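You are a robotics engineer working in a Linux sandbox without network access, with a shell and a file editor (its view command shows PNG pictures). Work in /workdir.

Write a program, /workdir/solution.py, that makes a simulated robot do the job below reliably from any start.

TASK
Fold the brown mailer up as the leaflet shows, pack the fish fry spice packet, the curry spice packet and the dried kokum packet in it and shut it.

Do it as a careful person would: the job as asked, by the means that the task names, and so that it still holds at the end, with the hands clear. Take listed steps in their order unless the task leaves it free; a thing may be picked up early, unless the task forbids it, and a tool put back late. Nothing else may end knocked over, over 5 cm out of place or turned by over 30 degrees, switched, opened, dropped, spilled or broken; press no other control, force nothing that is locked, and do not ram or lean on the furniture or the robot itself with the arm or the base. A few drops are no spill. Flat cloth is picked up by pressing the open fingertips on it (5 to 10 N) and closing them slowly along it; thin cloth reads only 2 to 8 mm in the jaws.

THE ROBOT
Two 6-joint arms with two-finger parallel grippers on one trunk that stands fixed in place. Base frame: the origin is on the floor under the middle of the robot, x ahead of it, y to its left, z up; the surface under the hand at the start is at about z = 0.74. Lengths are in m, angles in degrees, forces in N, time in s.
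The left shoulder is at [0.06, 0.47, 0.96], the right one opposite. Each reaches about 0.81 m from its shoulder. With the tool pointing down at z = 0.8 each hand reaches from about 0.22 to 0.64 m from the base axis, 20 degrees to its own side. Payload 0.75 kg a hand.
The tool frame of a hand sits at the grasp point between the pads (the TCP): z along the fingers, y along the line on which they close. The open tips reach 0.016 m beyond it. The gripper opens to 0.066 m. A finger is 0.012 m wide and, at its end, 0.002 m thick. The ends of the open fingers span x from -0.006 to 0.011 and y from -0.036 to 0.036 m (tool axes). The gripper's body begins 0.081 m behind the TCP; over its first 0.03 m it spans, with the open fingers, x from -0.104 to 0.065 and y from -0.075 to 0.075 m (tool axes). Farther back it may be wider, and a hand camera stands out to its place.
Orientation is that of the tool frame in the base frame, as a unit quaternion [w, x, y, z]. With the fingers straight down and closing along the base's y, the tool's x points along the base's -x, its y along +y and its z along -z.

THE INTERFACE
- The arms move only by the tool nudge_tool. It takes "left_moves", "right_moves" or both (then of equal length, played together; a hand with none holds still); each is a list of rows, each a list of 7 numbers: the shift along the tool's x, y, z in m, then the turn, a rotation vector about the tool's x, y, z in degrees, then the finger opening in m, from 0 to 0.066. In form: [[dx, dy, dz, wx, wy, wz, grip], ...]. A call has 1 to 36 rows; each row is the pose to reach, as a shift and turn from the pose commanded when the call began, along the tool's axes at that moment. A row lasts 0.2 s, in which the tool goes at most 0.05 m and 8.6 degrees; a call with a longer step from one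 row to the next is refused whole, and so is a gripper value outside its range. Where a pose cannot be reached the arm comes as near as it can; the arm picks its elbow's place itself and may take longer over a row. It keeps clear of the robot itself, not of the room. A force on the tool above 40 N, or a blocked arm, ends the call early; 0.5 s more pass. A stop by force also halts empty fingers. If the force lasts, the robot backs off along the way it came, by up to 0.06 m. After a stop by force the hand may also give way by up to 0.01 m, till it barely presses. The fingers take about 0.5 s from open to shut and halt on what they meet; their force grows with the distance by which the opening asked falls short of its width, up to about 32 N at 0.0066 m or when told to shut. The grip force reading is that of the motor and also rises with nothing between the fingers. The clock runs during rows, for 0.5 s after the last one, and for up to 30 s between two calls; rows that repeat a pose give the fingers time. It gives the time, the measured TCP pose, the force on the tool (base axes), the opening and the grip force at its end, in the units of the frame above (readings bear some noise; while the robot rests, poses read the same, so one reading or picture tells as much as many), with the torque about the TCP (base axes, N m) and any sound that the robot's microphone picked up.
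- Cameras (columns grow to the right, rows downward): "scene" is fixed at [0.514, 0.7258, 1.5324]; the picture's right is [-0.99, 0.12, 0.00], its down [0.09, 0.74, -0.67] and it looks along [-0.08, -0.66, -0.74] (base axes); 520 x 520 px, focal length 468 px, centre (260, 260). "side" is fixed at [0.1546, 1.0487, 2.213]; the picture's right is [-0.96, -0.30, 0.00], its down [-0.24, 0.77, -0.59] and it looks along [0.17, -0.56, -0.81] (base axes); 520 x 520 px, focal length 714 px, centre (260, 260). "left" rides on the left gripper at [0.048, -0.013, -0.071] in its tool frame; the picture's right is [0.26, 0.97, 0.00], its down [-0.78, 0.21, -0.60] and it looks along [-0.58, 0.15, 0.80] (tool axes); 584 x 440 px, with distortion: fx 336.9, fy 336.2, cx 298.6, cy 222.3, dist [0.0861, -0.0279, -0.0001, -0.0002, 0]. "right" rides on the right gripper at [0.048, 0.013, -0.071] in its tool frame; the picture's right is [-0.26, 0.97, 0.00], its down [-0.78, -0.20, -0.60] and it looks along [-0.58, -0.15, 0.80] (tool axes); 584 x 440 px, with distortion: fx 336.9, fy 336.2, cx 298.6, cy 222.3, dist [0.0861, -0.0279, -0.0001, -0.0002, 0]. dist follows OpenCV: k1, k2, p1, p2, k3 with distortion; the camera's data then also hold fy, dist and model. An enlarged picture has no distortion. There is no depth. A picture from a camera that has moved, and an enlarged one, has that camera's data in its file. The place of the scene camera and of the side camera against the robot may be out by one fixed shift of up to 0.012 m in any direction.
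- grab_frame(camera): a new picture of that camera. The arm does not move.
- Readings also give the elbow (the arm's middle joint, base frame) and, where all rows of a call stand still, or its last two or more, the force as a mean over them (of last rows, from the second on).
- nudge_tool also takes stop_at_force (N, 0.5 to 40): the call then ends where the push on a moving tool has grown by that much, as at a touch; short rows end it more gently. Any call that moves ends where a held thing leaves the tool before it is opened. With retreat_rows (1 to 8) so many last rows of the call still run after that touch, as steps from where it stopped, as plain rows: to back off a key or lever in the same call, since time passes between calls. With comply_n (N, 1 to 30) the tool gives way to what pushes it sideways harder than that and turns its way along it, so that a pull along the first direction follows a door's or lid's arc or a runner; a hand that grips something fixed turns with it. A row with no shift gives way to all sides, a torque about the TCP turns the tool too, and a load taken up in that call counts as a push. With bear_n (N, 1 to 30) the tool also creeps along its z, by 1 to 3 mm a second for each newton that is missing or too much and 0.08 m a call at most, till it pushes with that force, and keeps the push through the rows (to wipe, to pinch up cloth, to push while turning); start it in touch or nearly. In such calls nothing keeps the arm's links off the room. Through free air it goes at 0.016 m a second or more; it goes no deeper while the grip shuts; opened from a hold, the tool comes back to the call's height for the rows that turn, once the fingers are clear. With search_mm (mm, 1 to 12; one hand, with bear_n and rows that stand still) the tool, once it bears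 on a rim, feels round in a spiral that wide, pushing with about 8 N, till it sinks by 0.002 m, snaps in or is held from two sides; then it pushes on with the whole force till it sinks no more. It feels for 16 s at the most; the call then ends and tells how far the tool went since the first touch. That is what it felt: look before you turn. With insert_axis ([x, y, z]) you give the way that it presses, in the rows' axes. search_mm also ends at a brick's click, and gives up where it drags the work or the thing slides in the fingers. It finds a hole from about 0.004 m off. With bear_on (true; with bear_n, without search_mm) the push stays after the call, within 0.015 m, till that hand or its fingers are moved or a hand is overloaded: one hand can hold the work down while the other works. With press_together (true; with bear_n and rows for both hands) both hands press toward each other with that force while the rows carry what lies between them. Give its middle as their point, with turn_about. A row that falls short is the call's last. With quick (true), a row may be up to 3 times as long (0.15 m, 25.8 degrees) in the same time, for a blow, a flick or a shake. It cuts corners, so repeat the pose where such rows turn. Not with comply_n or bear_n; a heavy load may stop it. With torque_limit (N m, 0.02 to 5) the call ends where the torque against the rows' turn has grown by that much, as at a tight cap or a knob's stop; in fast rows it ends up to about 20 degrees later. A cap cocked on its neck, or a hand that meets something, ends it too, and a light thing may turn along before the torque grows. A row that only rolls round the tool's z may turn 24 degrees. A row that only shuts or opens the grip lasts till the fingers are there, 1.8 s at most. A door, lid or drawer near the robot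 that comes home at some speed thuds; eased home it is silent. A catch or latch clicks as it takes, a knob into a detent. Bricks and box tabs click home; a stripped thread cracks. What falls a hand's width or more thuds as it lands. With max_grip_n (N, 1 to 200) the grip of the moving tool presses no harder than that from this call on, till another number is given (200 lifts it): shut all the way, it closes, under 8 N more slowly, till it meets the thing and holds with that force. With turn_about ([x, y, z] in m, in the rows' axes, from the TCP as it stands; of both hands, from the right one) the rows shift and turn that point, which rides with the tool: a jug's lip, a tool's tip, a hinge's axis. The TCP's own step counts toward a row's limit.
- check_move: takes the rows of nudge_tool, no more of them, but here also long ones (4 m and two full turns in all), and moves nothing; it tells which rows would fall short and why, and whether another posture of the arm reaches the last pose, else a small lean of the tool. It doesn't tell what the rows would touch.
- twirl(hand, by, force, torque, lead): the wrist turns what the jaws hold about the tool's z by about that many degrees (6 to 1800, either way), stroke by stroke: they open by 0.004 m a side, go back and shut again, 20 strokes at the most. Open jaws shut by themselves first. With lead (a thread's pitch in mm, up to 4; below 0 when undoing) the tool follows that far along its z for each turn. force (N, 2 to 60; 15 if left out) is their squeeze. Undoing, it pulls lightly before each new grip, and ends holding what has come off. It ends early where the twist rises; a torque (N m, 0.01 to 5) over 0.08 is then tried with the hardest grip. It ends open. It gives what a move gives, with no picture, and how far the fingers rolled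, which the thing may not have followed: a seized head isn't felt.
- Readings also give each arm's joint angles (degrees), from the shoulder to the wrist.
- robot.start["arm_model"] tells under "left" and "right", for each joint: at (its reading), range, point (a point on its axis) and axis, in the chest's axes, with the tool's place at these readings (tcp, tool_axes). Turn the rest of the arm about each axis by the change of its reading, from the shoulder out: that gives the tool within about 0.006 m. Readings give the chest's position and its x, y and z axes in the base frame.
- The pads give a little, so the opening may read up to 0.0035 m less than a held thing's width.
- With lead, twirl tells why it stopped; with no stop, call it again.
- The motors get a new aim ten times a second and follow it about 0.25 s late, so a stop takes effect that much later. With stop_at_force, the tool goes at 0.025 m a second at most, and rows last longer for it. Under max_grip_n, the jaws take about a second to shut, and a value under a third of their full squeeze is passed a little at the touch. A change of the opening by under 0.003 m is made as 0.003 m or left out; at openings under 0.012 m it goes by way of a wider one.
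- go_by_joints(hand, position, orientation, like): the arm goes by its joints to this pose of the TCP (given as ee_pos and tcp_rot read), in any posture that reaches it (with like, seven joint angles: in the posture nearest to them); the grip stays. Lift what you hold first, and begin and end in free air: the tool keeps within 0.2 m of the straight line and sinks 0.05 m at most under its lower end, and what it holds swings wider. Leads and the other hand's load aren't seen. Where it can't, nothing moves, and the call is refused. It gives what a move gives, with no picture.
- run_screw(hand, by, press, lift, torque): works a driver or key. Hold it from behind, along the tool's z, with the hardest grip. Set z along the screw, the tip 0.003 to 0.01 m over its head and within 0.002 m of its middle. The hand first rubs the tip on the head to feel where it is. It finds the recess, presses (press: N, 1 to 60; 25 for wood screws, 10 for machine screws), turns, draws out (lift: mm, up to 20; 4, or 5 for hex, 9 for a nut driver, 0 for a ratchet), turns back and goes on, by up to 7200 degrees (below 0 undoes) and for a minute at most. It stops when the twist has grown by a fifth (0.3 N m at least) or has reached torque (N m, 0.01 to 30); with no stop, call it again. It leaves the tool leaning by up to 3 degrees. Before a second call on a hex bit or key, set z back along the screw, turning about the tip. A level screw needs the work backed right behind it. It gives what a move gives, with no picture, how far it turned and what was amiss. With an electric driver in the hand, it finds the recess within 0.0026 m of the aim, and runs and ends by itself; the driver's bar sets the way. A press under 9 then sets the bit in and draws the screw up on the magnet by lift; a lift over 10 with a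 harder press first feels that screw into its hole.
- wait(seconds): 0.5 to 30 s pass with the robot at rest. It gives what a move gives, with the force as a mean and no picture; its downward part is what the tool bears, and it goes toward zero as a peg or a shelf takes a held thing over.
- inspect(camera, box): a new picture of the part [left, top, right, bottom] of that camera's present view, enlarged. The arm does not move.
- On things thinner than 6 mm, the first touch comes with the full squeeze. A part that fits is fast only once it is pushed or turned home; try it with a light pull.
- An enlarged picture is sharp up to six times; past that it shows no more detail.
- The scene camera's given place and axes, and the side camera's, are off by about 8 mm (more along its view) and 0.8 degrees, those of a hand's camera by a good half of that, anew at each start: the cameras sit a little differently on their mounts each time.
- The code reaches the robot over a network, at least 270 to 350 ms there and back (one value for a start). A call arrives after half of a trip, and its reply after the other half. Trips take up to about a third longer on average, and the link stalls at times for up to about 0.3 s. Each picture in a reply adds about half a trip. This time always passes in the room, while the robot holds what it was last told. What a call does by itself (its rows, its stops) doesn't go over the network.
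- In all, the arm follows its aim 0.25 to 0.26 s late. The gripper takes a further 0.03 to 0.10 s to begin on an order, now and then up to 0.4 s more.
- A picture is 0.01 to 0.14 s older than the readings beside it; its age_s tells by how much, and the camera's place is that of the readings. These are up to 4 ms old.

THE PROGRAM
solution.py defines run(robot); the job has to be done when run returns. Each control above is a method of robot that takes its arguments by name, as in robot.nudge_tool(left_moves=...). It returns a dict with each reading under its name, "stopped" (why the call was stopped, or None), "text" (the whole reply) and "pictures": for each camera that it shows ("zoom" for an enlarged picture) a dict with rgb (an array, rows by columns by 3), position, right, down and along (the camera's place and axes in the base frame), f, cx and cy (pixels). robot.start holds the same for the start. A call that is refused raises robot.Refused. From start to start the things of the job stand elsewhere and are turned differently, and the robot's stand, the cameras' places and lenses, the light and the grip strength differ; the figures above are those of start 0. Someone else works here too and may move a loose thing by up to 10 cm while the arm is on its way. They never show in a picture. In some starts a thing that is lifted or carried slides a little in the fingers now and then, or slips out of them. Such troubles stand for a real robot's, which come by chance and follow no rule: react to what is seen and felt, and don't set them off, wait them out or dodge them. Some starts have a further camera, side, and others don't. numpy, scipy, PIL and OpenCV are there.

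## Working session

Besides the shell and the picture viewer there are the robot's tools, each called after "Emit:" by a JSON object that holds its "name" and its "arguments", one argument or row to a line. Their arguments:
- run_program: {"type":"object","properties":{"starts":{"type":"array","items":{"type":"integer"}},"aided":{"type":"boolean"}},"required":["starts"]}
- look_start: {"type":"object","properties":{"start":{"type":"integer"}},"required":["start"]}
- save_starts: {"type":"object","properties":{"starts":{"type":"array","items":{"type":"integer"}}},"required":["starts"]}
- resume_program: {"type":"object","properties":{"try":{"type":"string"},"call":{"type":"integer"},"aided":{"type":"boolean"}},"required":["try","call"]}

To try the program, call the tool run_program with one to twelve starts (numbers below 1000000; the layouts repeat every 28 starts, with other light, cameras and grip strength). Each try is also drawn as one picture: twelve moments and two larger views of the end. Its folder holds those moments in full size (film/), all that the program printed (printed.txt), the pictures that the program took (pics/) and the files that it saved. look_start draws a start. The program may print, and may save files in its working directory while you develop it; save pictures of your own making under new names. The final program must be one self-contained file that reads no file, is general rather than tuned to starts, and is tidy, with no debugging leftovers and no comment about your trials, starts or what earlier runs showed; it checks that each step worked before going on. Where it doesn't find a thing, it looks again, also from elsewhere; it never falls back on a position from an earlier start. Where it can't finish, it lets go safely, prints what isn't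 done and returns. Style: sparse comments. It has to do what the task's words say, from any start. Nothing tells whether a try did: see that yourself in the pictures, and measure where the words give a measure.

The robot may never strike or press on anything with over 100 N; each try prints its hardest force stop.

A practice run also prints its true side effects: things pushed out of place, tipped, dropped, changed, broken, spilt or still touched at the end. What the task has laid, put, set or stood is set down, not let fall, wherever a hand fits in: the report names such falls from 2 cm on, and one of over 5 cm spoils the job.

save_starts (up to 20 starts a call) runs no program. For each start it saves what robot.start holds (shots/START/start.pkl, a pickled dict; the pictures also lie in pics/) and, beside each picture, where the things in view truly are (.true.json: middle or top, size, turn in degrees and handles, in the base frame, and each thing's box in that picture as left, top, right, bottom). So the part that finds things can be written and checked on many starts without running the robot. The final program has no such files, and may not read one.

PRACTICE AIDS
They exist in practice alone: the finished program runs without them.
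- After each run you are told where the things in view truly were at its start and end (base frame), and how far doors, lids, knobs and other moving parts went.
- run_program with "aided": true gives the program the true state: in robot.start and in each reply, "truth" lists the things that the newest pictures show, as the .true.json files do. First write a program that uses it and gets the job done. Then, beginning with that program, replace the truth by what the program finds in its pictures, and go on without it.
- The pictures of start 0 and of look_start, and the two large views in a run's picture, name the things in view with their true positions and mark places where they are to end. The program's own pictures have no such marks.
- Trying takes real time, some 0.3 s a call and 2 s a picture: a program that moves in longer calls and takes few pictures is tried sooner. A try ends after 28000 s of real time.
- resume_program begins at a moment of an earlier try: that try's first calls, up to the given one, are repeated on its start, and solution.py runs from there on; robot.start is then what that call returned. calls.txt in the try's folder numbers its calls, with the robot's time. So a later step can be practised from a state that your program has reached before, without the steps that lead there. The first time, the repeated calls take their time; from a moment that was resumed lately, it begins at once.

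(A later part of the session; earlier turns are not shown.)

```bash
cd /workdir && ls && cat mk.sh && wc -l src/* && cat src/a_core.py src/b_model.py
```

```text
lg
mk.sh
nt
old
pics
runs
shots
solution.py
src
start0
tools
view
#!/usr/bin/env python3
# ./mk.sh [stop=STAGE] [from=RUNPREFIX:CHECKPOINT[:STAGE]]
import sys,glob,pickle,base64,ast
o=dict(a.split('=') for a in sys.argv[1:]); s=''.join(open(f).read() for f in sorted(glob.glob('/workdir/src/*.py'))); R=None
if 'from' in o:
    r,c,*st=o['from'].split(':'); d=sorted(glob.glob(f'/workdir/runs/{r}*'))[-1]; b=pickle.load(open(d+'/check.pkl','rb'))[c]; R=((st or [c])[0],base64.b64encode(b).decode()); print('resume',d.split('/')[-1],'call',pickle.loads(b)['n'])
s+=f'STOP={o.get("stop")!r}\nRESUME={R!r}\n'; ast.parse(s); open('/workdir/solution.py','w').write(s)
  260 src/a_core.py
   52 src/b_model.py
  358 src/c_sight.py
  316 src/m_steps.py
   10 src/x_exp.py
   64 src/z_dev.py
 1060 total
"""Folds a roll-end mailer, packs three packets into it and shuts it."""
import re

import cv2
import numpy as np
from scipy.linalg import block_diag
from scipy.ndimage import gaussian_filter1d, minimum_filter1d
from scipy.spatial.transform import Rotation

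TABLE = 0.74
OPEN = 0.066
TIP = np.array([0.0028, 0, 0.016])
UP = np.array([0.0, 0.0, 1.0])


class Trouble(Exception):
    """A step that could not be done."""


def rot(vector):
    return cv2.Rodrigues(np.asarray(vector, float))[0]


def rotvec(matrix):
    return Rotation.from_matrix(matrix).as_rotvec()


def rot_y(degrees):
    c, s = np.cos(np.radians(degrees)), np.sin(np.radians(degrees))
    return np.array([[c, 0, s], [0, 1, 0], [-s, 0, c]])


def rot_z(degrees):
    c, s = np.cos(np.radians(degrees)), np.sin(np.radians(degrees))
    return np.array([[c, -s, 0], [s, c, 0], [0, 0, 1]])


def tool(heading, tilt=0, roll=0):
    """Tool axes: the fingers lean out of the vertical by tilt, towards heading."""
    return rot_z(heading) @ rot_y(180 - tilt) @ rot_z(roll)


def lowest(axes):
    """How far a fingertip's lowest corner lies under its middle."""
    return np.abs(axes[2, :2]) @ [0.0047, 0.002]


def between(a, b, step, turn):
    """Poses (position, axes, opening) after a, up to b, in even steps."""
    w = rotvec(a[1].T @ b[1])
    n = int(np.ceil(max(1, np.linalg.norm(b[0] - a[0]) / step, np.degrees(np.linalg.norm(w)) / turn)))
    return [(a[0] + (b[0] - a[0]) * t, a[1] @ rot(w * t), a[2] + (b[2] - a[2]) * t)
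            for t in np.arange(1, n + 1) / n]


# ---------------------------------------------------------------- arms

class Arm:
    """One arm, with its sag, joint friction and softness allowed for."""

    UPPER, BEND, FORE, HAND = 0.30594, 11.31, 0.3, 0.1996
    LOW = np.array([-172, -100, 5, -172, 8, -172])
    HIGH = np.array([172, 68, 175, 172, 123, 172])
    STIFFNESS = np.array([1.1, 5.5, 4.3, 1.0, 1.0, 0.2])

    def __init__(self, rig, name):
        self.rig, self.name = rig, name
        self.side = 1 if name == 'left' else -1
        self.shoulder = np.array([0.06, 0.47 * self.side, 0.96])
        self.error = np.zeros(9)
        self.way = np.zeros(6)
        self.reset(min(OPEN, self.width()))

    def reset(self, grip):
        self.sent, self.aim = (*self.reading(), grip), (*self.read(), grip)
        self.q = self.strained = self.joints()
        self.push, self.unsure = np.zeros(3), True

    def reading(self):
        w, x, y, z = self.rig.state[self.name + '_tcp_rot']
        return np.array(self.rig.state[self.name + '_ee_pos']), Rotation.from_quat([x, y, z, w]).as_matrix()

    def read(self, error=None):
        """Where the tool truly is, given the errors of the six joint readings and of the shoulder's place."""
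        error = self.error if error is None else error
        p, axes = self.reading()
        (a, plain), (b, true) = self.links(self.joints())[:2], self.links(self.joints() + error[:6])[:2]
        return p + b - a + error[6:], true @ plain.T @ axes

    def tip(self, finger=0):
        """Where one fingertip, or the middle between both, truly is."""
        p, axes = self.read()
        return p + axes @ (TIP + [0, self.side * finger * self.width() / 2, 0])

    def joints(self):
        return np.delete(self.rig.state[self.name + '_joint angles'], 2)

    def width(self):
        return self.rig.state[self.name + '_width']

    def force(self):
        return np.array(self.rig.state[self.name + '_contact_force'])

    def links(self, q):
        """Tool position and axes, and each joint's point and axis."""
        waist = rot_z(-self.side * q[0])
        upper = waist @ rot_y(q[1])
        fore = upper @ rot_y(q[2])
        rolled = fore @ rot_z(-self.side * q[3])
        axes = rolled @ rot_y(q[4]) @ rot_z(-self.side * q[5])
        elbow = self.shoulder + upper @ [0.06, 0, 0.3]
        wrist = elbow + fore[:, 2] * self.FORE
        points = np.array([self.shoulder, self.shoulder, elbow, wrist, wrist, wrist])
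        spins = np.array([-self.side * UP, waist[:, 1], waist[:, 1], -self.side * fore[:, 2],
                          rolled[:, 1], -self.side * axes[:, 2]])
        return wrist + axes[:, 2] * self.HAND, axes, points, spins

    def solve(self, p, axes, slack=0):
        """Joint readings for a true tool pose, or None; the last joint may stay short by slack."""
        d = p - self.error[6:] - axes[:, 2] * self.HAND - self.shoulder
        span = np.linalg.norm(d)
        if not 0.12 < span < self.UPPER + self.FORE - 0.006:
            return None
        heading = np.degrees(np.arctan2(d[1], d[0]))
        slope = np.degrees(np.arccos(d[2] / span))
        upper, fore = (np.degrees(np.arccos((a * a + span * span - b * b) / (2 * a * span)))
                       for a, b in ((self.UPPER, self.FORE), (self.FORE, self.UPPER)))
        lift = slope - upper - self.BEND
        m = (rot_z(heading) @ rot_y(slope + fore)).T @ axes
        a, b, c = np.degrees([np.arctan2(m[1, 2], m[0, 2]), np.arccos(np.clip(m[2, 2], -1, 1)),
                              np.arctan2(m[2, 1], -m[2, 0])])
        q = np.array([-self.side * heading, lift, slope + fore - lift, -self.side * a, b, -self.side * c])
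        q -= self.error[:6]
        q[5] = np.clip(q[5], -170, 170) if abs(q[5]) < 170 + slack else q[5]
        return q if np.all((q > self.LOW) & (q < self.HIGH)) else None

    def nearest(self, p, axes):
        """Joint readings for a pose, with the tool leaning a little about its tip where that is needed to reach."""
        tip = p + axes @ TIP
        spin = np.cross(axes[:, 2], tip - self.shoulder)
        for lean in np.arange(0, 12, 0.5):
            leaning = rot(spin * np.radians(lean) / np.linalg.norm(spin)) @ axes
            q = self.solve(tip - leaning @ TIP, leaning, 9)
            if q is not None:
                if lean or abs(q[5]) == 170: say('LEAN', self.name, lean, q[5].round(), tip.round(2))  #dev
                return q
        raise Trouble(f'the {self.name} hand cannot reach {p.round(2)}')

    def pointing(self, tip):
        """An easy pose with the shut fingers' tip at a point."""
        out = (tip - self.shoulder)[:2]
        axes = tool(np.degrees(np.arctan2(out[1], out[0])), np.interp(np.linalg.norm(out), (0.45, 0.72), (8, 40)))
        return tip - axes @ TIP, axes, 0.0

    def command(self, pose, push):
        """The pose to ask for so that the arm rests at pose and pushes with push."""
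        q = self.nearest(*pose[:2])
        p, _, points, spins = self.links(q)
        lever = np.cross(spins, p - points)
        strained = q + lever @ push / self.STIFFNESS
        self.way = np.clip(self.way + (strained - self.strained) / 0.1, -1, 1)
        self.q, self.strained = q, strained
        elbow, wrist, hand = (np.hypot(*(x - self.shoulder)[:2]) for x in (points[2], points[3], p))
        load = 0.4 * elbow + 0.4 * wrist + 0.2 * hand
        sag = np.array([0, 3.35 * load, 1.35 * (0.7 * wrist + 0.3 * hand - elbow),
                        -1.5 * lever[3, 2], -lever[4, 2], 0])
        friction = np.array([0.15, 0.05 + 2 * load, 0.43, 0.18, 0.2, 0.18])
        return (*self.links(strained - sag + friction * self.way)[:2], pose[2])

    def rows(self, poses, push=(0, 0, 0), step=0.035, turn=7.5, dwell=0):
        """Rows through the poses; the push goes over evenly into the new one."""
        path = [self.aim]
        for pose in poses:
            path += between(path[-1], pose, step, turn)
        quick = 3 if step > 0.05 else 1
        rows = [self.sent]
        for i, pose in enumerate(path[1:], 1):
            now = self.push + (np.array(push) - self.push) * i / (len(path) - 1)
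            rows += between(rows[-1], self.command(pose, now), 0.049 * quick, 8.5 * quick)
        self.aim, self.sent, self.push = path[-1], rows[-1], np.array(push, float)
        return rows[1:] + rows[-1:] * round(dwell / 0.2)

    def go(self, *poses, **options):
        self.rig.go({self: poses}, **options)

    def shifted(self, shift=(0, 0, 0), grip=None):
        return self.aim[0] + shift, self.aim[1], self.aim[2] if grip is None else grip

    def route(self, pose):
        """Poses on the straight way in joint space to a pose."""
        goal = self.nearest(*pose[:2])
        n = int(np.abs(goal - self.q).max() / 17) + 1
        poses = []
        for t in np.arange(1, n + 1) / n:
            p, axes = self.links(self.q + (goal - self.q) * t + self.error[:6])[:2]
            p += self.error[6:]
            p[2] = max(p[2], min(pose[0][2], self.aim[0][2]))
            poses.append((p, axes, pose[2]))
        return poses

    def travel(self, pose):
        self.rig.travel({self: pose})

    def jump(self, pose):
        """Go by joints, after which the commanded pose is known exactly."""
        p, axes, _ = self.command(pose, np.zeros(3))
        x, y, z, w = map(float, Rotation.from_matrix(axes).as_quat())
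        self.rig.state = self.rig.robot.go_by_joints(
            hand=self.name, position=p.tolist(), orientation=[w, x, y, z], like=np.insert(self.q, 2, 0).tolist())
        self.sent, self.aim, self.push = (p, axes, self.aim[2]), (*pose[:2], self.aim[2]), np.zeros(3)
        self.unsure = False
        self.rig.log([self])  #dev


class Rig:
    """The robot's two arms and its latest readings."""

    def __init__(self, robot):
        self.robot, self.state = robot, robot.start
        self.left, self.right = Arm(self, 'left'), Arm(self, 'right')

    def play(self, moves, **options):
        """Play the rows of one or both arms: {arm: (pose commanded before, rows)}."""
        count = max(len(rows) for _, rows in moves.values())
        left = {arm: [start] + rows + rows[-1:] * (count - len(rows)) for arm, (start, rows) in moves.items()}
        while count > 0:
            call = {arm.name + '_moves': [
                [*map(float, (*(axes.T @ (q - p)), *np.degrees(rotvec(axes.T @ r)), np.clip(grip, 0, OPEN)))]
                for q, r, grip in rows[:36]] for arm, ((p, axes, _), *rows) in left.items()}
            self.state = self.robot.nudge_tool(**call, **options)
            self.log(moves)  #dev
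            for arm in moves:
                arm.unsure |= any(key.startswith(arm.name + ' hand out of reach') for key in self.state)
            stop = self.state['stopped']
            if not stop:
                left = {arm: rows[36:] for arm, rows in left.items()}
            elif 'left the tool' in stop:
                row = int(re.search(r'row (\d+)', stop)[1])
                left = {arm: left[arm][max(1, row - 1):] if arm in left else [arm.sent] * (count + 2 - max(2, row))
                        for arm in (self.left, self.right)}
                left = {arm: [(*arm.reading(), rows[0][2])] + rows for arm, rows in left.items()}
            else:
                for arm in (self.left, self.right):
                    arm.reset(arm.aim[2])
                raise Trouble('a move was cut short')
            count = min(map(len, left.values())) - 1

    def go(self, paths, push=(0, 0, 0), **options):
        """Move one or both arms through their poses: {arm: poses}."""
        self.play({arm: (arm.sent, arm.rows(poses, push[arm] if isinstance(push, dict) else push, **options))
                   for arm, poses in paths.items()})

    def travel(self, goals):
        """Move one or both arms quickly through free air: {arm: pose}."""
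        self.play({arm: (arm.sent, arm.rows(arm.route(pose), step=0.09, turn=22, dwell=0.2))
                   for arm, pose in goals.items()}, quick=True)
        for arm in goals:
            if arm.unsure or np.linalg.norm(arm.read()[0] - arm.aim[0]) > 0.009:
                note('jump', arm.name, arm.unsure, ((arm.read()[0] - arm.aim[0]) * 1e3).round())  #dev
                arm.jump(arm.aim)


# ---------------------------------------------------------------- the mailer's shape

def die_cut():
    """Panels of the flat blank: parent, a point on the crease, its axis, outline.

    The frame's origin is the middle of the base; x runs from front to back, y to the left.
    """
    def rect(x0, x1, y0, y1):
        return [(x0, y0), (x1, y0), (x1, y1), (x0, y1)]

    panels = {
        'base': (None, None, None, rect(-0.0515, 0.0515, -0.103, 0.103)),
        'front': ('base', (-0.0515, 0), (0, 1), rect(-0.125, -0.0515, -0.1, 0.1)),
        'back': ('base', (0.0515, 0), (0, -1), rect(0.0515, 0.125, -0.1, 0.1)),
        'lid': ('back', (0.125, 0), (0, -1), rect(0.125, 0.224, -0.0924, 0.0924)),
        'tuck': ('lid', (0.224, 0), (0, -1), [(0.224, -0.088), (0.272, -0.088), (0.286, -0.082), (0.292, -0.068),
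                                              (0.292, 0.068), (0.286, 0.082), (0.272, 0.088), (0.224, 0.088)]),
    }
    ear = [(0.0545, 0.1), (0.1225, 0.1), (0.1225, 0.12), (0.105, 0.148), (0.0545, 0.148)]
    for n, s in (('l', 1), ('r', -1)):
        for name, parent, outline in (
                ('fe', 'front', [(-x, y) for x, y in ear]),
                ('be', 'back', ear),
                ('out', 'base', rect(-0.053, 0.053, 0.1032, 0.1763)),
                ('top', n + 'out', rect(-0.049, 0.049, 0.1763, 0.1833)),
                ('in', n + 'top', [(-0.049, 0.1833), (0.049, 0.1833), (0.0465, 0.2555), (-0.0465, 0.2555)]),
                ('wing', 'lid', [(0.127, 0.0924), (0.217, 0.0924), (0.194, 0.156), (0.17, 0.155), (0.143, 0.126)])):
            panels[n + name] = (parent, (0, s * outline[0][1]), (s, 0), [(x, s * y) for x, y in outline])
    return panels


PANELS = die_cut()
HALF = 0.0015


def frames(angles):
    """Turn and shift of each panel, for crease angles in degrees."""
    result = {'base': (np.eye(3), UP * HALF)}
    for name, (parent, point, axis, _) in PANELS.items():
        if parent:
            axes, shift = result[parent]
            turn, point = rot(np.radians(angles.get(name, 0)) * np.array([*axis, 0])), np.array([*point, 0])
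            result[name] = (axes @ turn, shift + axes @ (point - turn @ point))
    return result


def on(angles, name, x, y, z=0.0):
    """Where a point of the flat blank gets to."""
    axes, shift = frames(angles)[name]
    return axes @ [x, y, z] + shift
```

```bash
cd /workdir && cat src/m_steps.py src/x_exp.py src/z_dev.py
```

```text
# ---------------------------------------------------------------- the job

class Job:
    """Points and leans are given in the mailer's frame for the left hand, and are mirrored for the right."""

    def __init__(self, robot):
        self.rig = Rig(robot)
        self.left, self.right = self.rig.left, self.rig.right
        self.scene = Scene(self.rig)

    def place(self, point, pose=None):
        x, y, yaw = self.scene.pose if pose is None else pose
        return np.array([x, y, TABLE]) + rot_z(yaw) @ point

    def towards(self, arm, vector):
        return rot_z(self.scene.pose[2]) @ (np.array(vector, float) * [1, arm.side, 1])

    def at(self, arm, point, lean, grip=0.0, finger=0):
        """Pose with one fingertip, or the middle between both, at a point."""
        mirror = np.diag([1, arm.side, 1])
        axes = rot_z(self.scene.pose[2]) @ mirror @ (tool(*lean) if np.ndim(lean) == 1 else lean) @ mirror
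        return self.place(mirror @ point) - axes @ (TIP + [0, arm.side * finger * grip / 2, 0]), axes, grip

    def view(self, arm, point, heading, slant, distance):
        """Pose from which the hand's camera sees a point between the open fingers."""
        p, axes, _ = self.at(arm, point, (heading, slant - 27))
        sight = np.array([-0.455, 0.117 * arm.side, 0.883])
        p = p + axes @ (TIP - sight * distance - [0.048, -0.013 * arm.side, -0.071])
        wrist = (p - axes[:, 2] * arm.HAND - arm.shoulder) * [1, 1, 0]
        span = np.linalg.norm(wrist)
        farthest = np.sqrt(0.58 ** 2 - (p[2] - axes[2, 2] * arm.HAND - arm.shoulder[2]) ** 2)
        return p - wrist * max(0, 1 - farthest / span), axes, OPEN

    def look(self, arm, *view, still=False, **options):
        if view:
            arm.travel(self.view(arm, *view))
        if not still:
            self.scene.loosen()
        return self.scene.look(arm, **options)

    def press(self, poses, force):
        """Bring hands down on what lies at their poses and keep them pressing: {arm: pose}."""
        poses = {arm: (p + UP * lowest(axes), axes, grip) for arm, (p, axes, grip) in poses.items()}
        self.rig.go({arm: [(p + UP * 0.008, *rest)] for arm, (p, *rest) in poses.items()})
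        self.rig.go({arm: [pose] for arm, pose in poses.items()}, push=-UP * force, step=0.004)
        for _ in range(3):
            gaps = {arm: max(0, arm.aim[0][2] - arm.read()[0][2]) for arm in poses}
            if max(gaps.values()) < 0.002:
                return
            self.rig.go({arm: [arm.shifted(-UP * gap)] for arm, gap in gaps.items()}, push=-UP * force)

    def hold(self, arm, point, lean, force=18):
        pose = self.at(arm, point, lean)
        arm.travel((pose[0] + UP * 0.09, *pose[1:]))
        self.press({arm: pose}, force)

    def leave(self, *arms, height=0.1):
        self.rig.go({arm: [(arm.read()[0] + UP * z, *arm.aim[1:]) for z in (0, 0.004, height)] for arm in arms})

    def slide(self, goal, left_pins, right_pins):
        """Pin flat parts of the mailer with both hands and move it to goal (x, y, yaw)."""
        start = self.scene.pose
        steps = np.linspace(start, start + 1.1 * (goal - start), 5)
        paths = {}
        for arm, pins in ((self.left, left_pins), (self.right, right_pins)):
            for pin in pins:
                path = [arm.pointing(self.place([*pin, 2 * HALF], step)) for step in steps]
                if all(p[0] > 0.25 and arm.solve(p, axes) is not None for p, axes, _ in path):
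                    paths[arm] = path
                    break
            else:
                raise Trouble('the mailer is out of reach')
        self.rig.travel({arm: (path[0][0] + UP * 0.09, *path[0][1:]) for arm, path in paths.items()})
        self.press({arm: path[0] for arm, path in paths.items()}, 9)
        moves = {arm: (arm.sent, []) for arm in paths}
        heights = {arm: arm.read()[0][2] - path[0][0][2] - lowest(path[0][1]) for arm, path in paths.items()}
        for i in range(5):
            for arm, path in paths.items():
                p, axes, grip = path[i]
                way = (path[max(i, 1)][0] - path[max(i, 1) - 1][0]) * [1, 1, 0]
                moves[arm][1].extend(arm.rows([(p + UP * (heights[arm] + lowest(axes)), axes, grip)], step=0.01,
                                              push=9 * (0.55 * way / (np.linalg.norm(way) + 0.002) - UP), dwell=0.2))
            count = max(len(rows) for _, rows in moves.values())
            for _, rows in moves.values():
                rows.extend(rows[-1:] * (count - len(rows)))
        self.rig.play(moves)
        self.leave(*paths)
        self.scene.expect_pose(goal, 0.005 + 0.15 * np.linalg.norm((goal - start)[:2]), 2 + 0.15 * abs(goal - start)[2])

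    def near(self, goal):
        return np.abs((self.scene.pose - goal) / [0.012, 0.01, 4]).max() < 1

    def pry(self, edge, length, angle):
        """Slide an open left fingertip along the table against a flat flap's edge and lift that by friction."""
        arm, way = self.left, self.towards(self.left, (0, -1, 0))
        p, axes, _ = self.at(arm, (*edge, 0), (-90, 7, -90), OPEN, 1)
        goal = self.place((*edge, 0))

        def pose(ahead, height):
            return p + way * ahead + UP * height, axes, OPEN

        arm.travel(pose(-0.011, 0.07))
        arm.go(pose(-0.011, 0.02), pose(-0.009, 0.008), step=0.015)
        arm.go(pose(-0.007, 0), push=-UP * 4, step=0.003)
        floor = min(0.001, (arm.tip(1) - goal)[2])
        L = []; rec = lambda: L.append('%.1f/%.1f' % tuple((arm.tip(1) - goal) @ np.column_stack([way, UP]) * 1e3)); rec()  #dev
        arm.go(pose(0, floor), push=way * 8 - UP * 3.5, step=0.002, dwell=0.2)
        rec()  #dev
        ahead, start, rows = np.clip((arm.tip(1) - goal) @ way, 0, 0.004), arm.sent, []
        for a in np.radians(np.r_[0, 4, 9:angle:8, angle]):
            rows += arm.rows([pose(ahead + length * (1 - np.cos(a)), floor + length * np.sin(a))],
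                             push=7 * (way * np.cos(a) - UP * np.sin(a)))
        self.rig.play({arm: (start, rows)})
        rec(); self.mark('pried ' + ' '.join(L))  #dev
        arm.go(arm.shifted(-way * 0.004 + UP * 0.002), arm.shifted(-way * 0.025 + UP * 0.02))

    def lift_flap(self, creases, edge, length, angle):
        """Pry a flap on the left up until its creases stay bent."""
        view = (*edge, 0), -45, 45, 0.22
        for _ in range(4):
            self.pry(edge, length, angle)
            self.look(self.left, *view, **{name: (0, 24 / len(creases)) for name in creases})
            if sum(self.scene.angles[name] for name in creases) > 15:
                return
        raise Trouble('a flap stays flat on the table')

    def find(self):
        self.scene.expect_pose((0.35, 0.18, 0), 0.1, 30)
        self.right.jump((np.array([0.3, -0.2, 1.0]), tool(45), OPEN))
        self.left.jump(self.view(self.left, (0.04, 0, 0), -35, 25, 0.42))
        self.look(self.left, search=True)
        self.look(self.left, (0.05, 0, 0), -80, 50, 0.3, still=True)
        self.look(self.left, (0.08, 0.03, 0), 0, 40, 0.26, still=True)
        self.left.travel(self.view(self.left, (0.05, 0, 0), -60, 45, 0.4))
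        yaw = self.scene.pose[2]
        self.look(self.right, (0.03, 0.05, 0), yaw - 90, 55, 0.3, still=True)
        self.look(self.right, (0.03, 0.08, 0), yaw - 35, 45, 0.27, still=True)

    def square_up(self):
        goal = np.array([np.clip(self.scene.pose[0] - 0.02, 0.295, 0.34), 0.25, 0])
        for _ in range(4):
            if self.near(goal):
                return
            self.slide(goal, [(0.175, 0.12), (0.09, 0.12), (0, 0.14)], [(0, -0.215), (0, -0.14), (0.088, -0.12), (0, -0.07)])
            self.look(self.left, (0.08, 0.05, 0), -50, 35, 0.32, search=True)

    def by_flap(self, name, point, skew, **angles):
        """Pose of the left hand that pinches a flap on the left, for these crease angles."""
        axes, shift = frames(angles)[name]
        return self.at(self.left, axes @ [*point, 0] + shift, axes @ tool(skew - 90, 90, -90))

    def by_wing(self, *stations):
        return [self.by_flap('lwing', (0.18, 0.12), -max(0, back + lid - 30) / 2, back=back, lid=lid, lwing=wing)
                for back, lid, wing in stations]

    def pinch(self, pose):
        """Take a flap on the left between the fingertips, coming from the left."""
        arm, (p, axes, _) = self.left, pose
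        away = self.towards(arm, (0, 0.045, 0))
        arm.travel((p + away + UP * 0.04, axes, 0.036))
        arm.go((p + away, axes, 0.036), (p, axes, 0.036), step=0.015)
        arm.go((p, axes, 0.0), dwell=0.4)
        self.mark('pinched %.1f' % (arm.width() * 1e3))  #dev

    def unpinch(self, *poses):
        arm = self.left
        self.mark('farthest')  #dev
        arm.go(*poses, step=0.02)
        arm.go(arm.shifted(grip=0.036))
        arm.go(arm.shifted(self.towards(arm, (0, 0.07, 0.03))))

    def lead(self, there, dwell, back):
        """Pinch a flap at the first pose, lead it there, pause, and let it go on the way back."""
        self.pinch(there[0])
        self.left.go(*there[1:], step=0.02, dwell=dwell)
        self.unpinch(*back)

    def lift_wing(self):
        self.hold(self.right, (0.09, 0.12, 0.003), (-58, 42, 0))
        self.look(self.left)
        self.lift_flap(['lwing'], (0.182, 0.1555), 0.0631, 54)
        self.leave(self.right, height=0.03)

    def raise_back(self):
        self.hold(self.right, (max(-0.01, 0.305 - self.scene.pose[0]), 0.05, 0.003), (-50, 42, 0))
        self.look(self.left)
        self.lead(self.by_wing((0, 0, 45), (20, 7, 40), (45, 7, 30), (70, 3, 20), (100, -10, 10)), 2,
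                  self.by_wing((70, -5, 15), (50, -3, 20)))
        self.leave(self.right)
        self.scene.expect(8, lid=-3, lwing=10)
        self.look(self.left, (0.06, 0.03, 0.04), -60, 50, 0.32, back=(0, 25, 45))

    def move_out(self):
        goal = np.array([0.39, 0.25, -6])
        for _ in range(3):
            if self.near(goal):
                return
            self.slide(goal, [(0, 0.225)], [(0, -0.215)])
            self.look(self.left, (0.04, 0.03, 0.04), -60, 50, 0.32)

    def set_back(self):
        self.hold(self.right, (-0.028, 0.06, 0.003), (-62, 45, 0))
        self.look(self.left)
        now = self.scene.angles
        self.lead(self.by_wing((now['back'], now['lid'], 22), (75, -5, 15), (92, -12, 10), (112, -30, 5), (132, -48, 0), (158, -68, -10)),
                  8, self.by_wing((135, -58, -10), (110, -48, -10), (84, -35, -5)))
        self.leave(self.right, height=0.04)
        self.scene.expect(10, lid=-30, lwing=0, rwing=-5, lbe=-15, rbe=-15)
        self.look(self.left, (0.04, 0.03, 0.05), -60, 55, 0.32, back=(45, 65, 82))
        zoom(self)  #dev

    def pushing(self, arm, angles, name, edge, depth, lean, grip, finger, aside=0):
        """Pose in which a finger's flank bears on a panel's free edge, or its tip on the panel's outer face."""
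        axes, shift = frames(angles)[name]
        heading, tilt = lean
        flank = tool(heading, tilt + (5 if finger > 0 else -20))[:, 2]
        way = flank if flank @ axes[:, 2] < 0 else axes @ rot_z(heading)[:, 0]
        tip = axes @ [*edge, -HALF] + shift + depth * way - 0.003 * (finger < 0) * tool(heading, tilt + 90)[:, 2]
        return self.at(arm, tip, rot_y(-aside) @ tool(heading, tilt, -90), grip, finger)

    def sweep_front(self):
        arm = self.left
        path = [self.pushing(arm, {'front': a}, 'front', (-0.125, -0.025), min(0.014, 0.0735 * np.radians(a) - 0.005),
                             (0, np.interp(a, (50, 135), (6, 28))), np.interp(a, (70, 120), (OPEN, 0.03)), 1)
                for a in np.linspace(self.scene.angles['front'], 146, 12)]
        start = path[0][0] + self.towards(arm, (-0.008, 0, 0))
        arm.travel((start + UP * 0.06, *path[0][1:]))
        arm.go((start, *path[0][1:]), step=0.02)
        arm.go(*path, step=0.015, dwell=6)
        self.mark('front held')  #dev
        arm.go(*path[:3:-1], (path[4][0] + self.towards(arm, (-0.01, 0, 0.07)), *path[4][1:]), step=0.02)

    def lift_front(self):
        def by_ear(*stations):
            return [self.by_flap('lfe', (-0.092, 0.123), 0.6 * front, front=front, lfe=ear) for front, ear in stations]

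        self.hold(self.right, (0.018, 0.068, 0.003), (-76, 46, 0))
        self.look(self.left, (-0.06, 0.1, 0), -60, 40, 0.26)
        self.lift_flap(['lfe'], (-0.085, 0.148), 0.048, 66)
        self.lead(by_ear((0, 50), (25, 50), (50, 45), (68, 35)), 1, by_ear((45, 30), (32, 28)))
        self.scene.expect(8, lfe=22)
        self.look(self.left, (-0.06, 0.03, 0.02), -70, 45, 0.26, front=(0, 28))

    def raise_front(self):
        self.leave(self.right, height=0.01)
        self.press({self.right: self.at(self.right, (0.024, 0.093, 0.003), (-76, 45, 0))}, 18)
        self.look(self.left)
        self.sweep_front()
        self.leave(self.right, height=0.002)
        self.right.go(self.right.shifted(self.towards(self.right, (0, 0.09, 0.06))))
        self.scene.expect(15, lfe=-10, rfe=-15)
        self.look(self.left, (-0.01, 0.03, 0.04), -70, 50, 0.3, front=(15, 40, 60, 82))
        zoom(self)  #dev

    def hold_front(self):
        arm, lean = self.right, (-90, 45, 0)
        p, axes, grip = self.at(arm, on(self.scene.angles, 'front', -0.107, 0.04), lean, 0.05)
        arm.travel((p - 0.05 * axes[:, 2], axes, grip))
        arm.go((p, axes, grip))
        pose = self.at(arm, (-0.0515, 0.04, 0.056), lean)
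        arm.go(pose, step=0.004, dwell=0.6)
        arm.go(pose, push=-UP * 8)
        self.scene.expect(3, front=88)
        self.scene.expect_pose()
        self.look(self.left, (0, 0.07, 0.03), -80, 50, 0.27)

    def fold_ear(self, arm, end):
        """Push an ear (end: 1 back, -1 front) round with one finger and pinch it flat against its wall."""
        def pose(angle, radius, gap):
            c, s = np.cos(np.radians(angle)), np.sin(np.radians(angle))
            inside = radius * s - 0.004 * c
            return self.at(arm, (end * (0.0515 - inside), 0.1 + radius * c + 0.004 * s, 0.014), (-90, 50, 0),
                           max(0, inside + gap), -end)

        path = [pose(a, 0.03, 0.014) for a in (-45, -10, 20, 45, 70, 90, 110)] + [pose(135, 0.025, 0.008)]
        p, axes, _ = self.at(arm, (end * 0.05, 0.084, 0.014), (-90, 50, 0))
        out = self.towards(arm, (0, 0.05, 0.02))
        arm.travel((path[0][0] + out, *path[0][1:]))
        arm.go(*path, step=0.012)
        self.mark('ear round')  #dev
        arm.go((p, axes, 0.0), step=0.006, dwell=1)
        self.mark('ear pinched')  #dev
        arm.go(*path[:4:-1], (path[5][0] + out, *path[5][1:]), step=0.012)
        self.mark('ear free')  #dev

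    def left_ears(self):
        for end, name in ((1, 'lbe'), (-1, 'lfe')):
            self.fold_ear(self.left, end)
            self.look(self.left, (0, 0.09, 0.03), -90, 40, 0.25, **{name: (0, 50, 75, 100)})
        zoom(self)  #dev

    def roll(self, arm, stations):
        """Poses that lead the inner wall through stations (outer wall, knee, tilt, opening)."""
        return [self.pushing(arm, {'lout': out, 'ltop': knee / 2, 'lin': knee / 2}, 'lin', (-0.018, 0.2555), 0.024,
                             (-90, tilt), grip, -1, ASIDE) for out, knee, tilt, grip in stations]

    def left_side(self):
        arm = self.left
        self.look(arm, (0, 0.17, 0), -80, 35, 0.27)
        self.lift_flap(['ltop', 'lin'], (-0.026, 0.2555), 0.0757, 70)
        path = self.roll(arm, [(0, 26, 30, 0), (0, 40, 30, 0), (0, 55, 30, 0), (25, 60, 30, 0), (50, 60, 25, 0.02), (70, 65, 15, 0.05),
                               (85, 80, 5, OPEN), (90, 100, 0, OPEN), (90, 120, 0, 0.056), (90, 140, 0, 0.044), (90, 160, 0, 0.028)])
        start = path[0][0] + self.towards(arm, (0, 0.012, 0.002))
        arm.travel((start + UP * 0.06, *path[0][1:]))
        arm.go((start, *path[0][1:]))
        for pose in path:
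            arm.go(pose, step=0.012)
            self.mark('roll')  #dev
        zoom(self)  #dev
        arm.go(self.at(arm, (-0.018, 0.1, 0.024), rot_y(-ASIDE) @ tool(-90, 0, -90)), step=0.004, dwell=1)
        self.mark('clicked')  #dev
        zoom(self)  #dev

    STAGES = (find, square_up, lift_wing, raise_back, move_out, set_back, lift_front, raise_front, hold_front, left_ears, left_side)
def fork(self, arm, upper, lower, splay):
    """Pose with one fingertip at upper and the other at lower; the fingers point outward by splay."""
    across = np.subtract(upper, lower)
    width = np.linalg.norm(across)
    y = across / width
    down = np.cross(y, [0, -1, 0]) if abs(y[1]) < 0.99 else -UP
    down /= np.linalg.norm(down)
    z = rot(-y * np.radians(splay)) @ down
    return self.at(arm, np.add(upper, lower) / 2, np.column_stack([np.cross(y, z), y, z]), width)
Job.fork = fork
import pickle, sys, traceback, base64
np.set_printoptions(precision=4,suppress=True,linewidth=200)
LOG=open('log.txt','w'); NOTE=open('notes.txt','w'); SHOTS=[]; CALLS=[]; T={}; SEEN=[]; BEFORE=[]; CHECK={}
SHORT={'front wall':'front','back wall':'back','lid':'lid','tuck flap':'tuck'}
for _s in('left','right'): SHORT.update({f'{_s} {a}':_s[0]+b for a,b in(('front ear','fe'),('back ear','be'),('outer wall','out'),('wall top','top'),('inner wall','in'),('lid wing','wing'))})
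KNOWN={'stopped','text','clock','chest position','chest axes','pictures','truth','stops so far'}
def say(*a): print(*a,file=LOG,flush=True)
def note(*a): say('##',*a); print(*a,file=NOTE,flush=True)
def absorb(r):
    if r.get('truth'): SEEN[:]=[]
    for t in r.get('truth') or []:
        n=t['name'].replace('brown mailer ',''); n=SHORT.get(n,n); T[n]=t; SEEN.append(n)
def tangles(): return ' '.join('%s=%.0f'%(n,T[n]['now']) for n in sorted(SEEN) if abs(T[n].get('now',0))>1.5)
def tframe():
    m=T['brown mailer']; return np.array([*m['centre'][:2],TABLE]),(m['yaw']+90+90)%180-90
def tbox(): return '%.0f %.0f %.0f %.0f/%.0f'%(*(np.array(T['brown mailer']['centre'])-[0,0,.7415])*1e3,tframe()[1],T['brown mailer'].get('tilt',0)) if 'brown mailer' in SEEN else ''
class Spy:
    def __init__(s,robot): s.r=robot; s.start=robot.start; s.Refused=robot.Refused; s.last=robot.start; absorb(robot.start)
    def __getattr__(s,name):
        def call(**k):
            r=getattr(s.r,name)(**k); absorb(r); d={a:b for a,b in r.items() if a not in('pictures','text')}; d['call']=(name,k); CALLS.append(d)
            if 'left_ee_pos' in r: s.last=d
            for p in r.get('pictures',{}).values(): SHOTS.append(dict(cam=k.get('camera'),box=k.get('box'),pic=p,r={a:b for a,b in s.last.items() if a!='pictures'},n=len(CALLS),T={n:T[n] for n in SEEN}))
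            return r
        return call
def _log(s,arms):
    r=s.state
    for a in arms: say(len(CALLS),'%.0fs'%r['clock'],a.name[0],(a.read()[0]*1e3).round().astype(int),((a.read()[0]-a.aim[0])*1e3).round().astype(int),'F',a.force().round().astype(int),'w%.1f'%(a.width()*1e3),r['stopped'] or '',*[f'{k}: {v}' for k,v in r.items() if k not in KNOWN and not k.startswith(('left','right'))],'|',tbox(),tangles())
    for k,v in r.items():
        if 'out of reach' in k: note(len(CALLS),'REACH',k[:5],v[:150])
Rig.log=_log
def _mark(s,tag,cam=None):
    if cam: s.rig.robot.grab_frame(camera=cam)
    note(len(CALLS),tag,'|',tbox(),tangles())
Job.mark=_mark
def _report(s,arm):
    d=(s.pose-[*tframe()[0][:2],tframe()[1]])*[1e3,1e3,1] if 'brown mailer' in SEEN else s.pose*[1e3,1e3,1]; sd=np.sqrt(np.diag(s.cov))[33:]
    A=[f"{n}={a:.0f}"+(f"({T[n]['now']:.0f})" if n in SEEN else '')+('?'*int(e>3)) for (n,a),e in zip(s.angles.items(),sd) if abs(a)>2.5 or n in SEEN and abs(T[n]['now'])>2.5]
    note(len(CALLS),'look',arm.name[0],'/'.join(map(str,s.scores)),'%.0f %.0f %.1f'%tuple(d),*A)
Scene.report=_report
def zoom(job,cam='side',size=.22):
    P=job.pics; cam=cam if cam in P else 'scene'; c=P[cam]; d=job.place([0,0,.06])-c['position']; z=d@c['along']; u=c['f']*(d@c['right'])/z+c['cx']; v=c['f']*(d@c['down'])/z+c['cy']; w=min(250,c['f']*size/z)
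    u=np.clip(u,w,520-w); v=np.clip(v,w,520-w); job.rig.robot.inspect(camera=cam,box=[int(u-w),int(v-w),int(u+w),int(v+w)])
def _plain(o): return {k:v for k,v in vars(o).items() if k not in('rig','scene','left','right','picture','mounted','robot')}
def checkpoint(j,name):
    st={k:v for k,v in j.rig.state.items() if k not in('pictures','text','truth','arm_model')}
    CHECK[name]=pickle.dumps(dict(n=len(CALLS),job=_plain(j),scene=_plain(j.scene),left=_plain(j.left),right=_plain(j.right),state=st,mounted=[a.name for a in j.scene.mounted]))
    pickle.dump(CHECK,open('check.pkl','wb')); note(len(CALLS),'%.0fs'%st['clock'],'>>',name)
def run(robot):
    try:
        spy=Spy(robot); stages=[f for f in Job.STAGES]; names=[f.__name__ for f in stages]; first=0
        if RESUME:
            c=pickle.loads(base64.b64decode(RESUME[1])); spy.start=spy.last=c['state']; j=Job(spy); first=names.index(RESUME[0]); CALLS.extend([None]*c['n'])
            for o,k in((j,'job'),(j.scene,'scene'),(j.left,'left'),(j.right,'right')): vars(o).update(c[k])
            j.scene.mounted={getattr(j,h) for h in c['mounted']}
        else: j=Job(spy); j.pics={k:{a:b for a,b in p.items() if a!='rgb'} for k,p in robot.start['pictures'].items()}
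        for f in stages[first:]:
            checkpoint(j,f.__name__)
            if f.__name__==STOP: break
            f(j)
        else: checkpoint(j,'end')
    except Exception as e:
        note('FAILED',repr(e)[:200],[(f.name,f.lineno) for f in traceback.extract_tb(e.__traceback__)][1:]); print('FAILED',repr(e)[:100])
    finally: pickle.dump(SHOTS,open('shots.pkl','wb')); pickle.dump(CALLS,open('log.pkl','wb')); pickle.dump(BEFORE,open('before.pkl','wb'))
```

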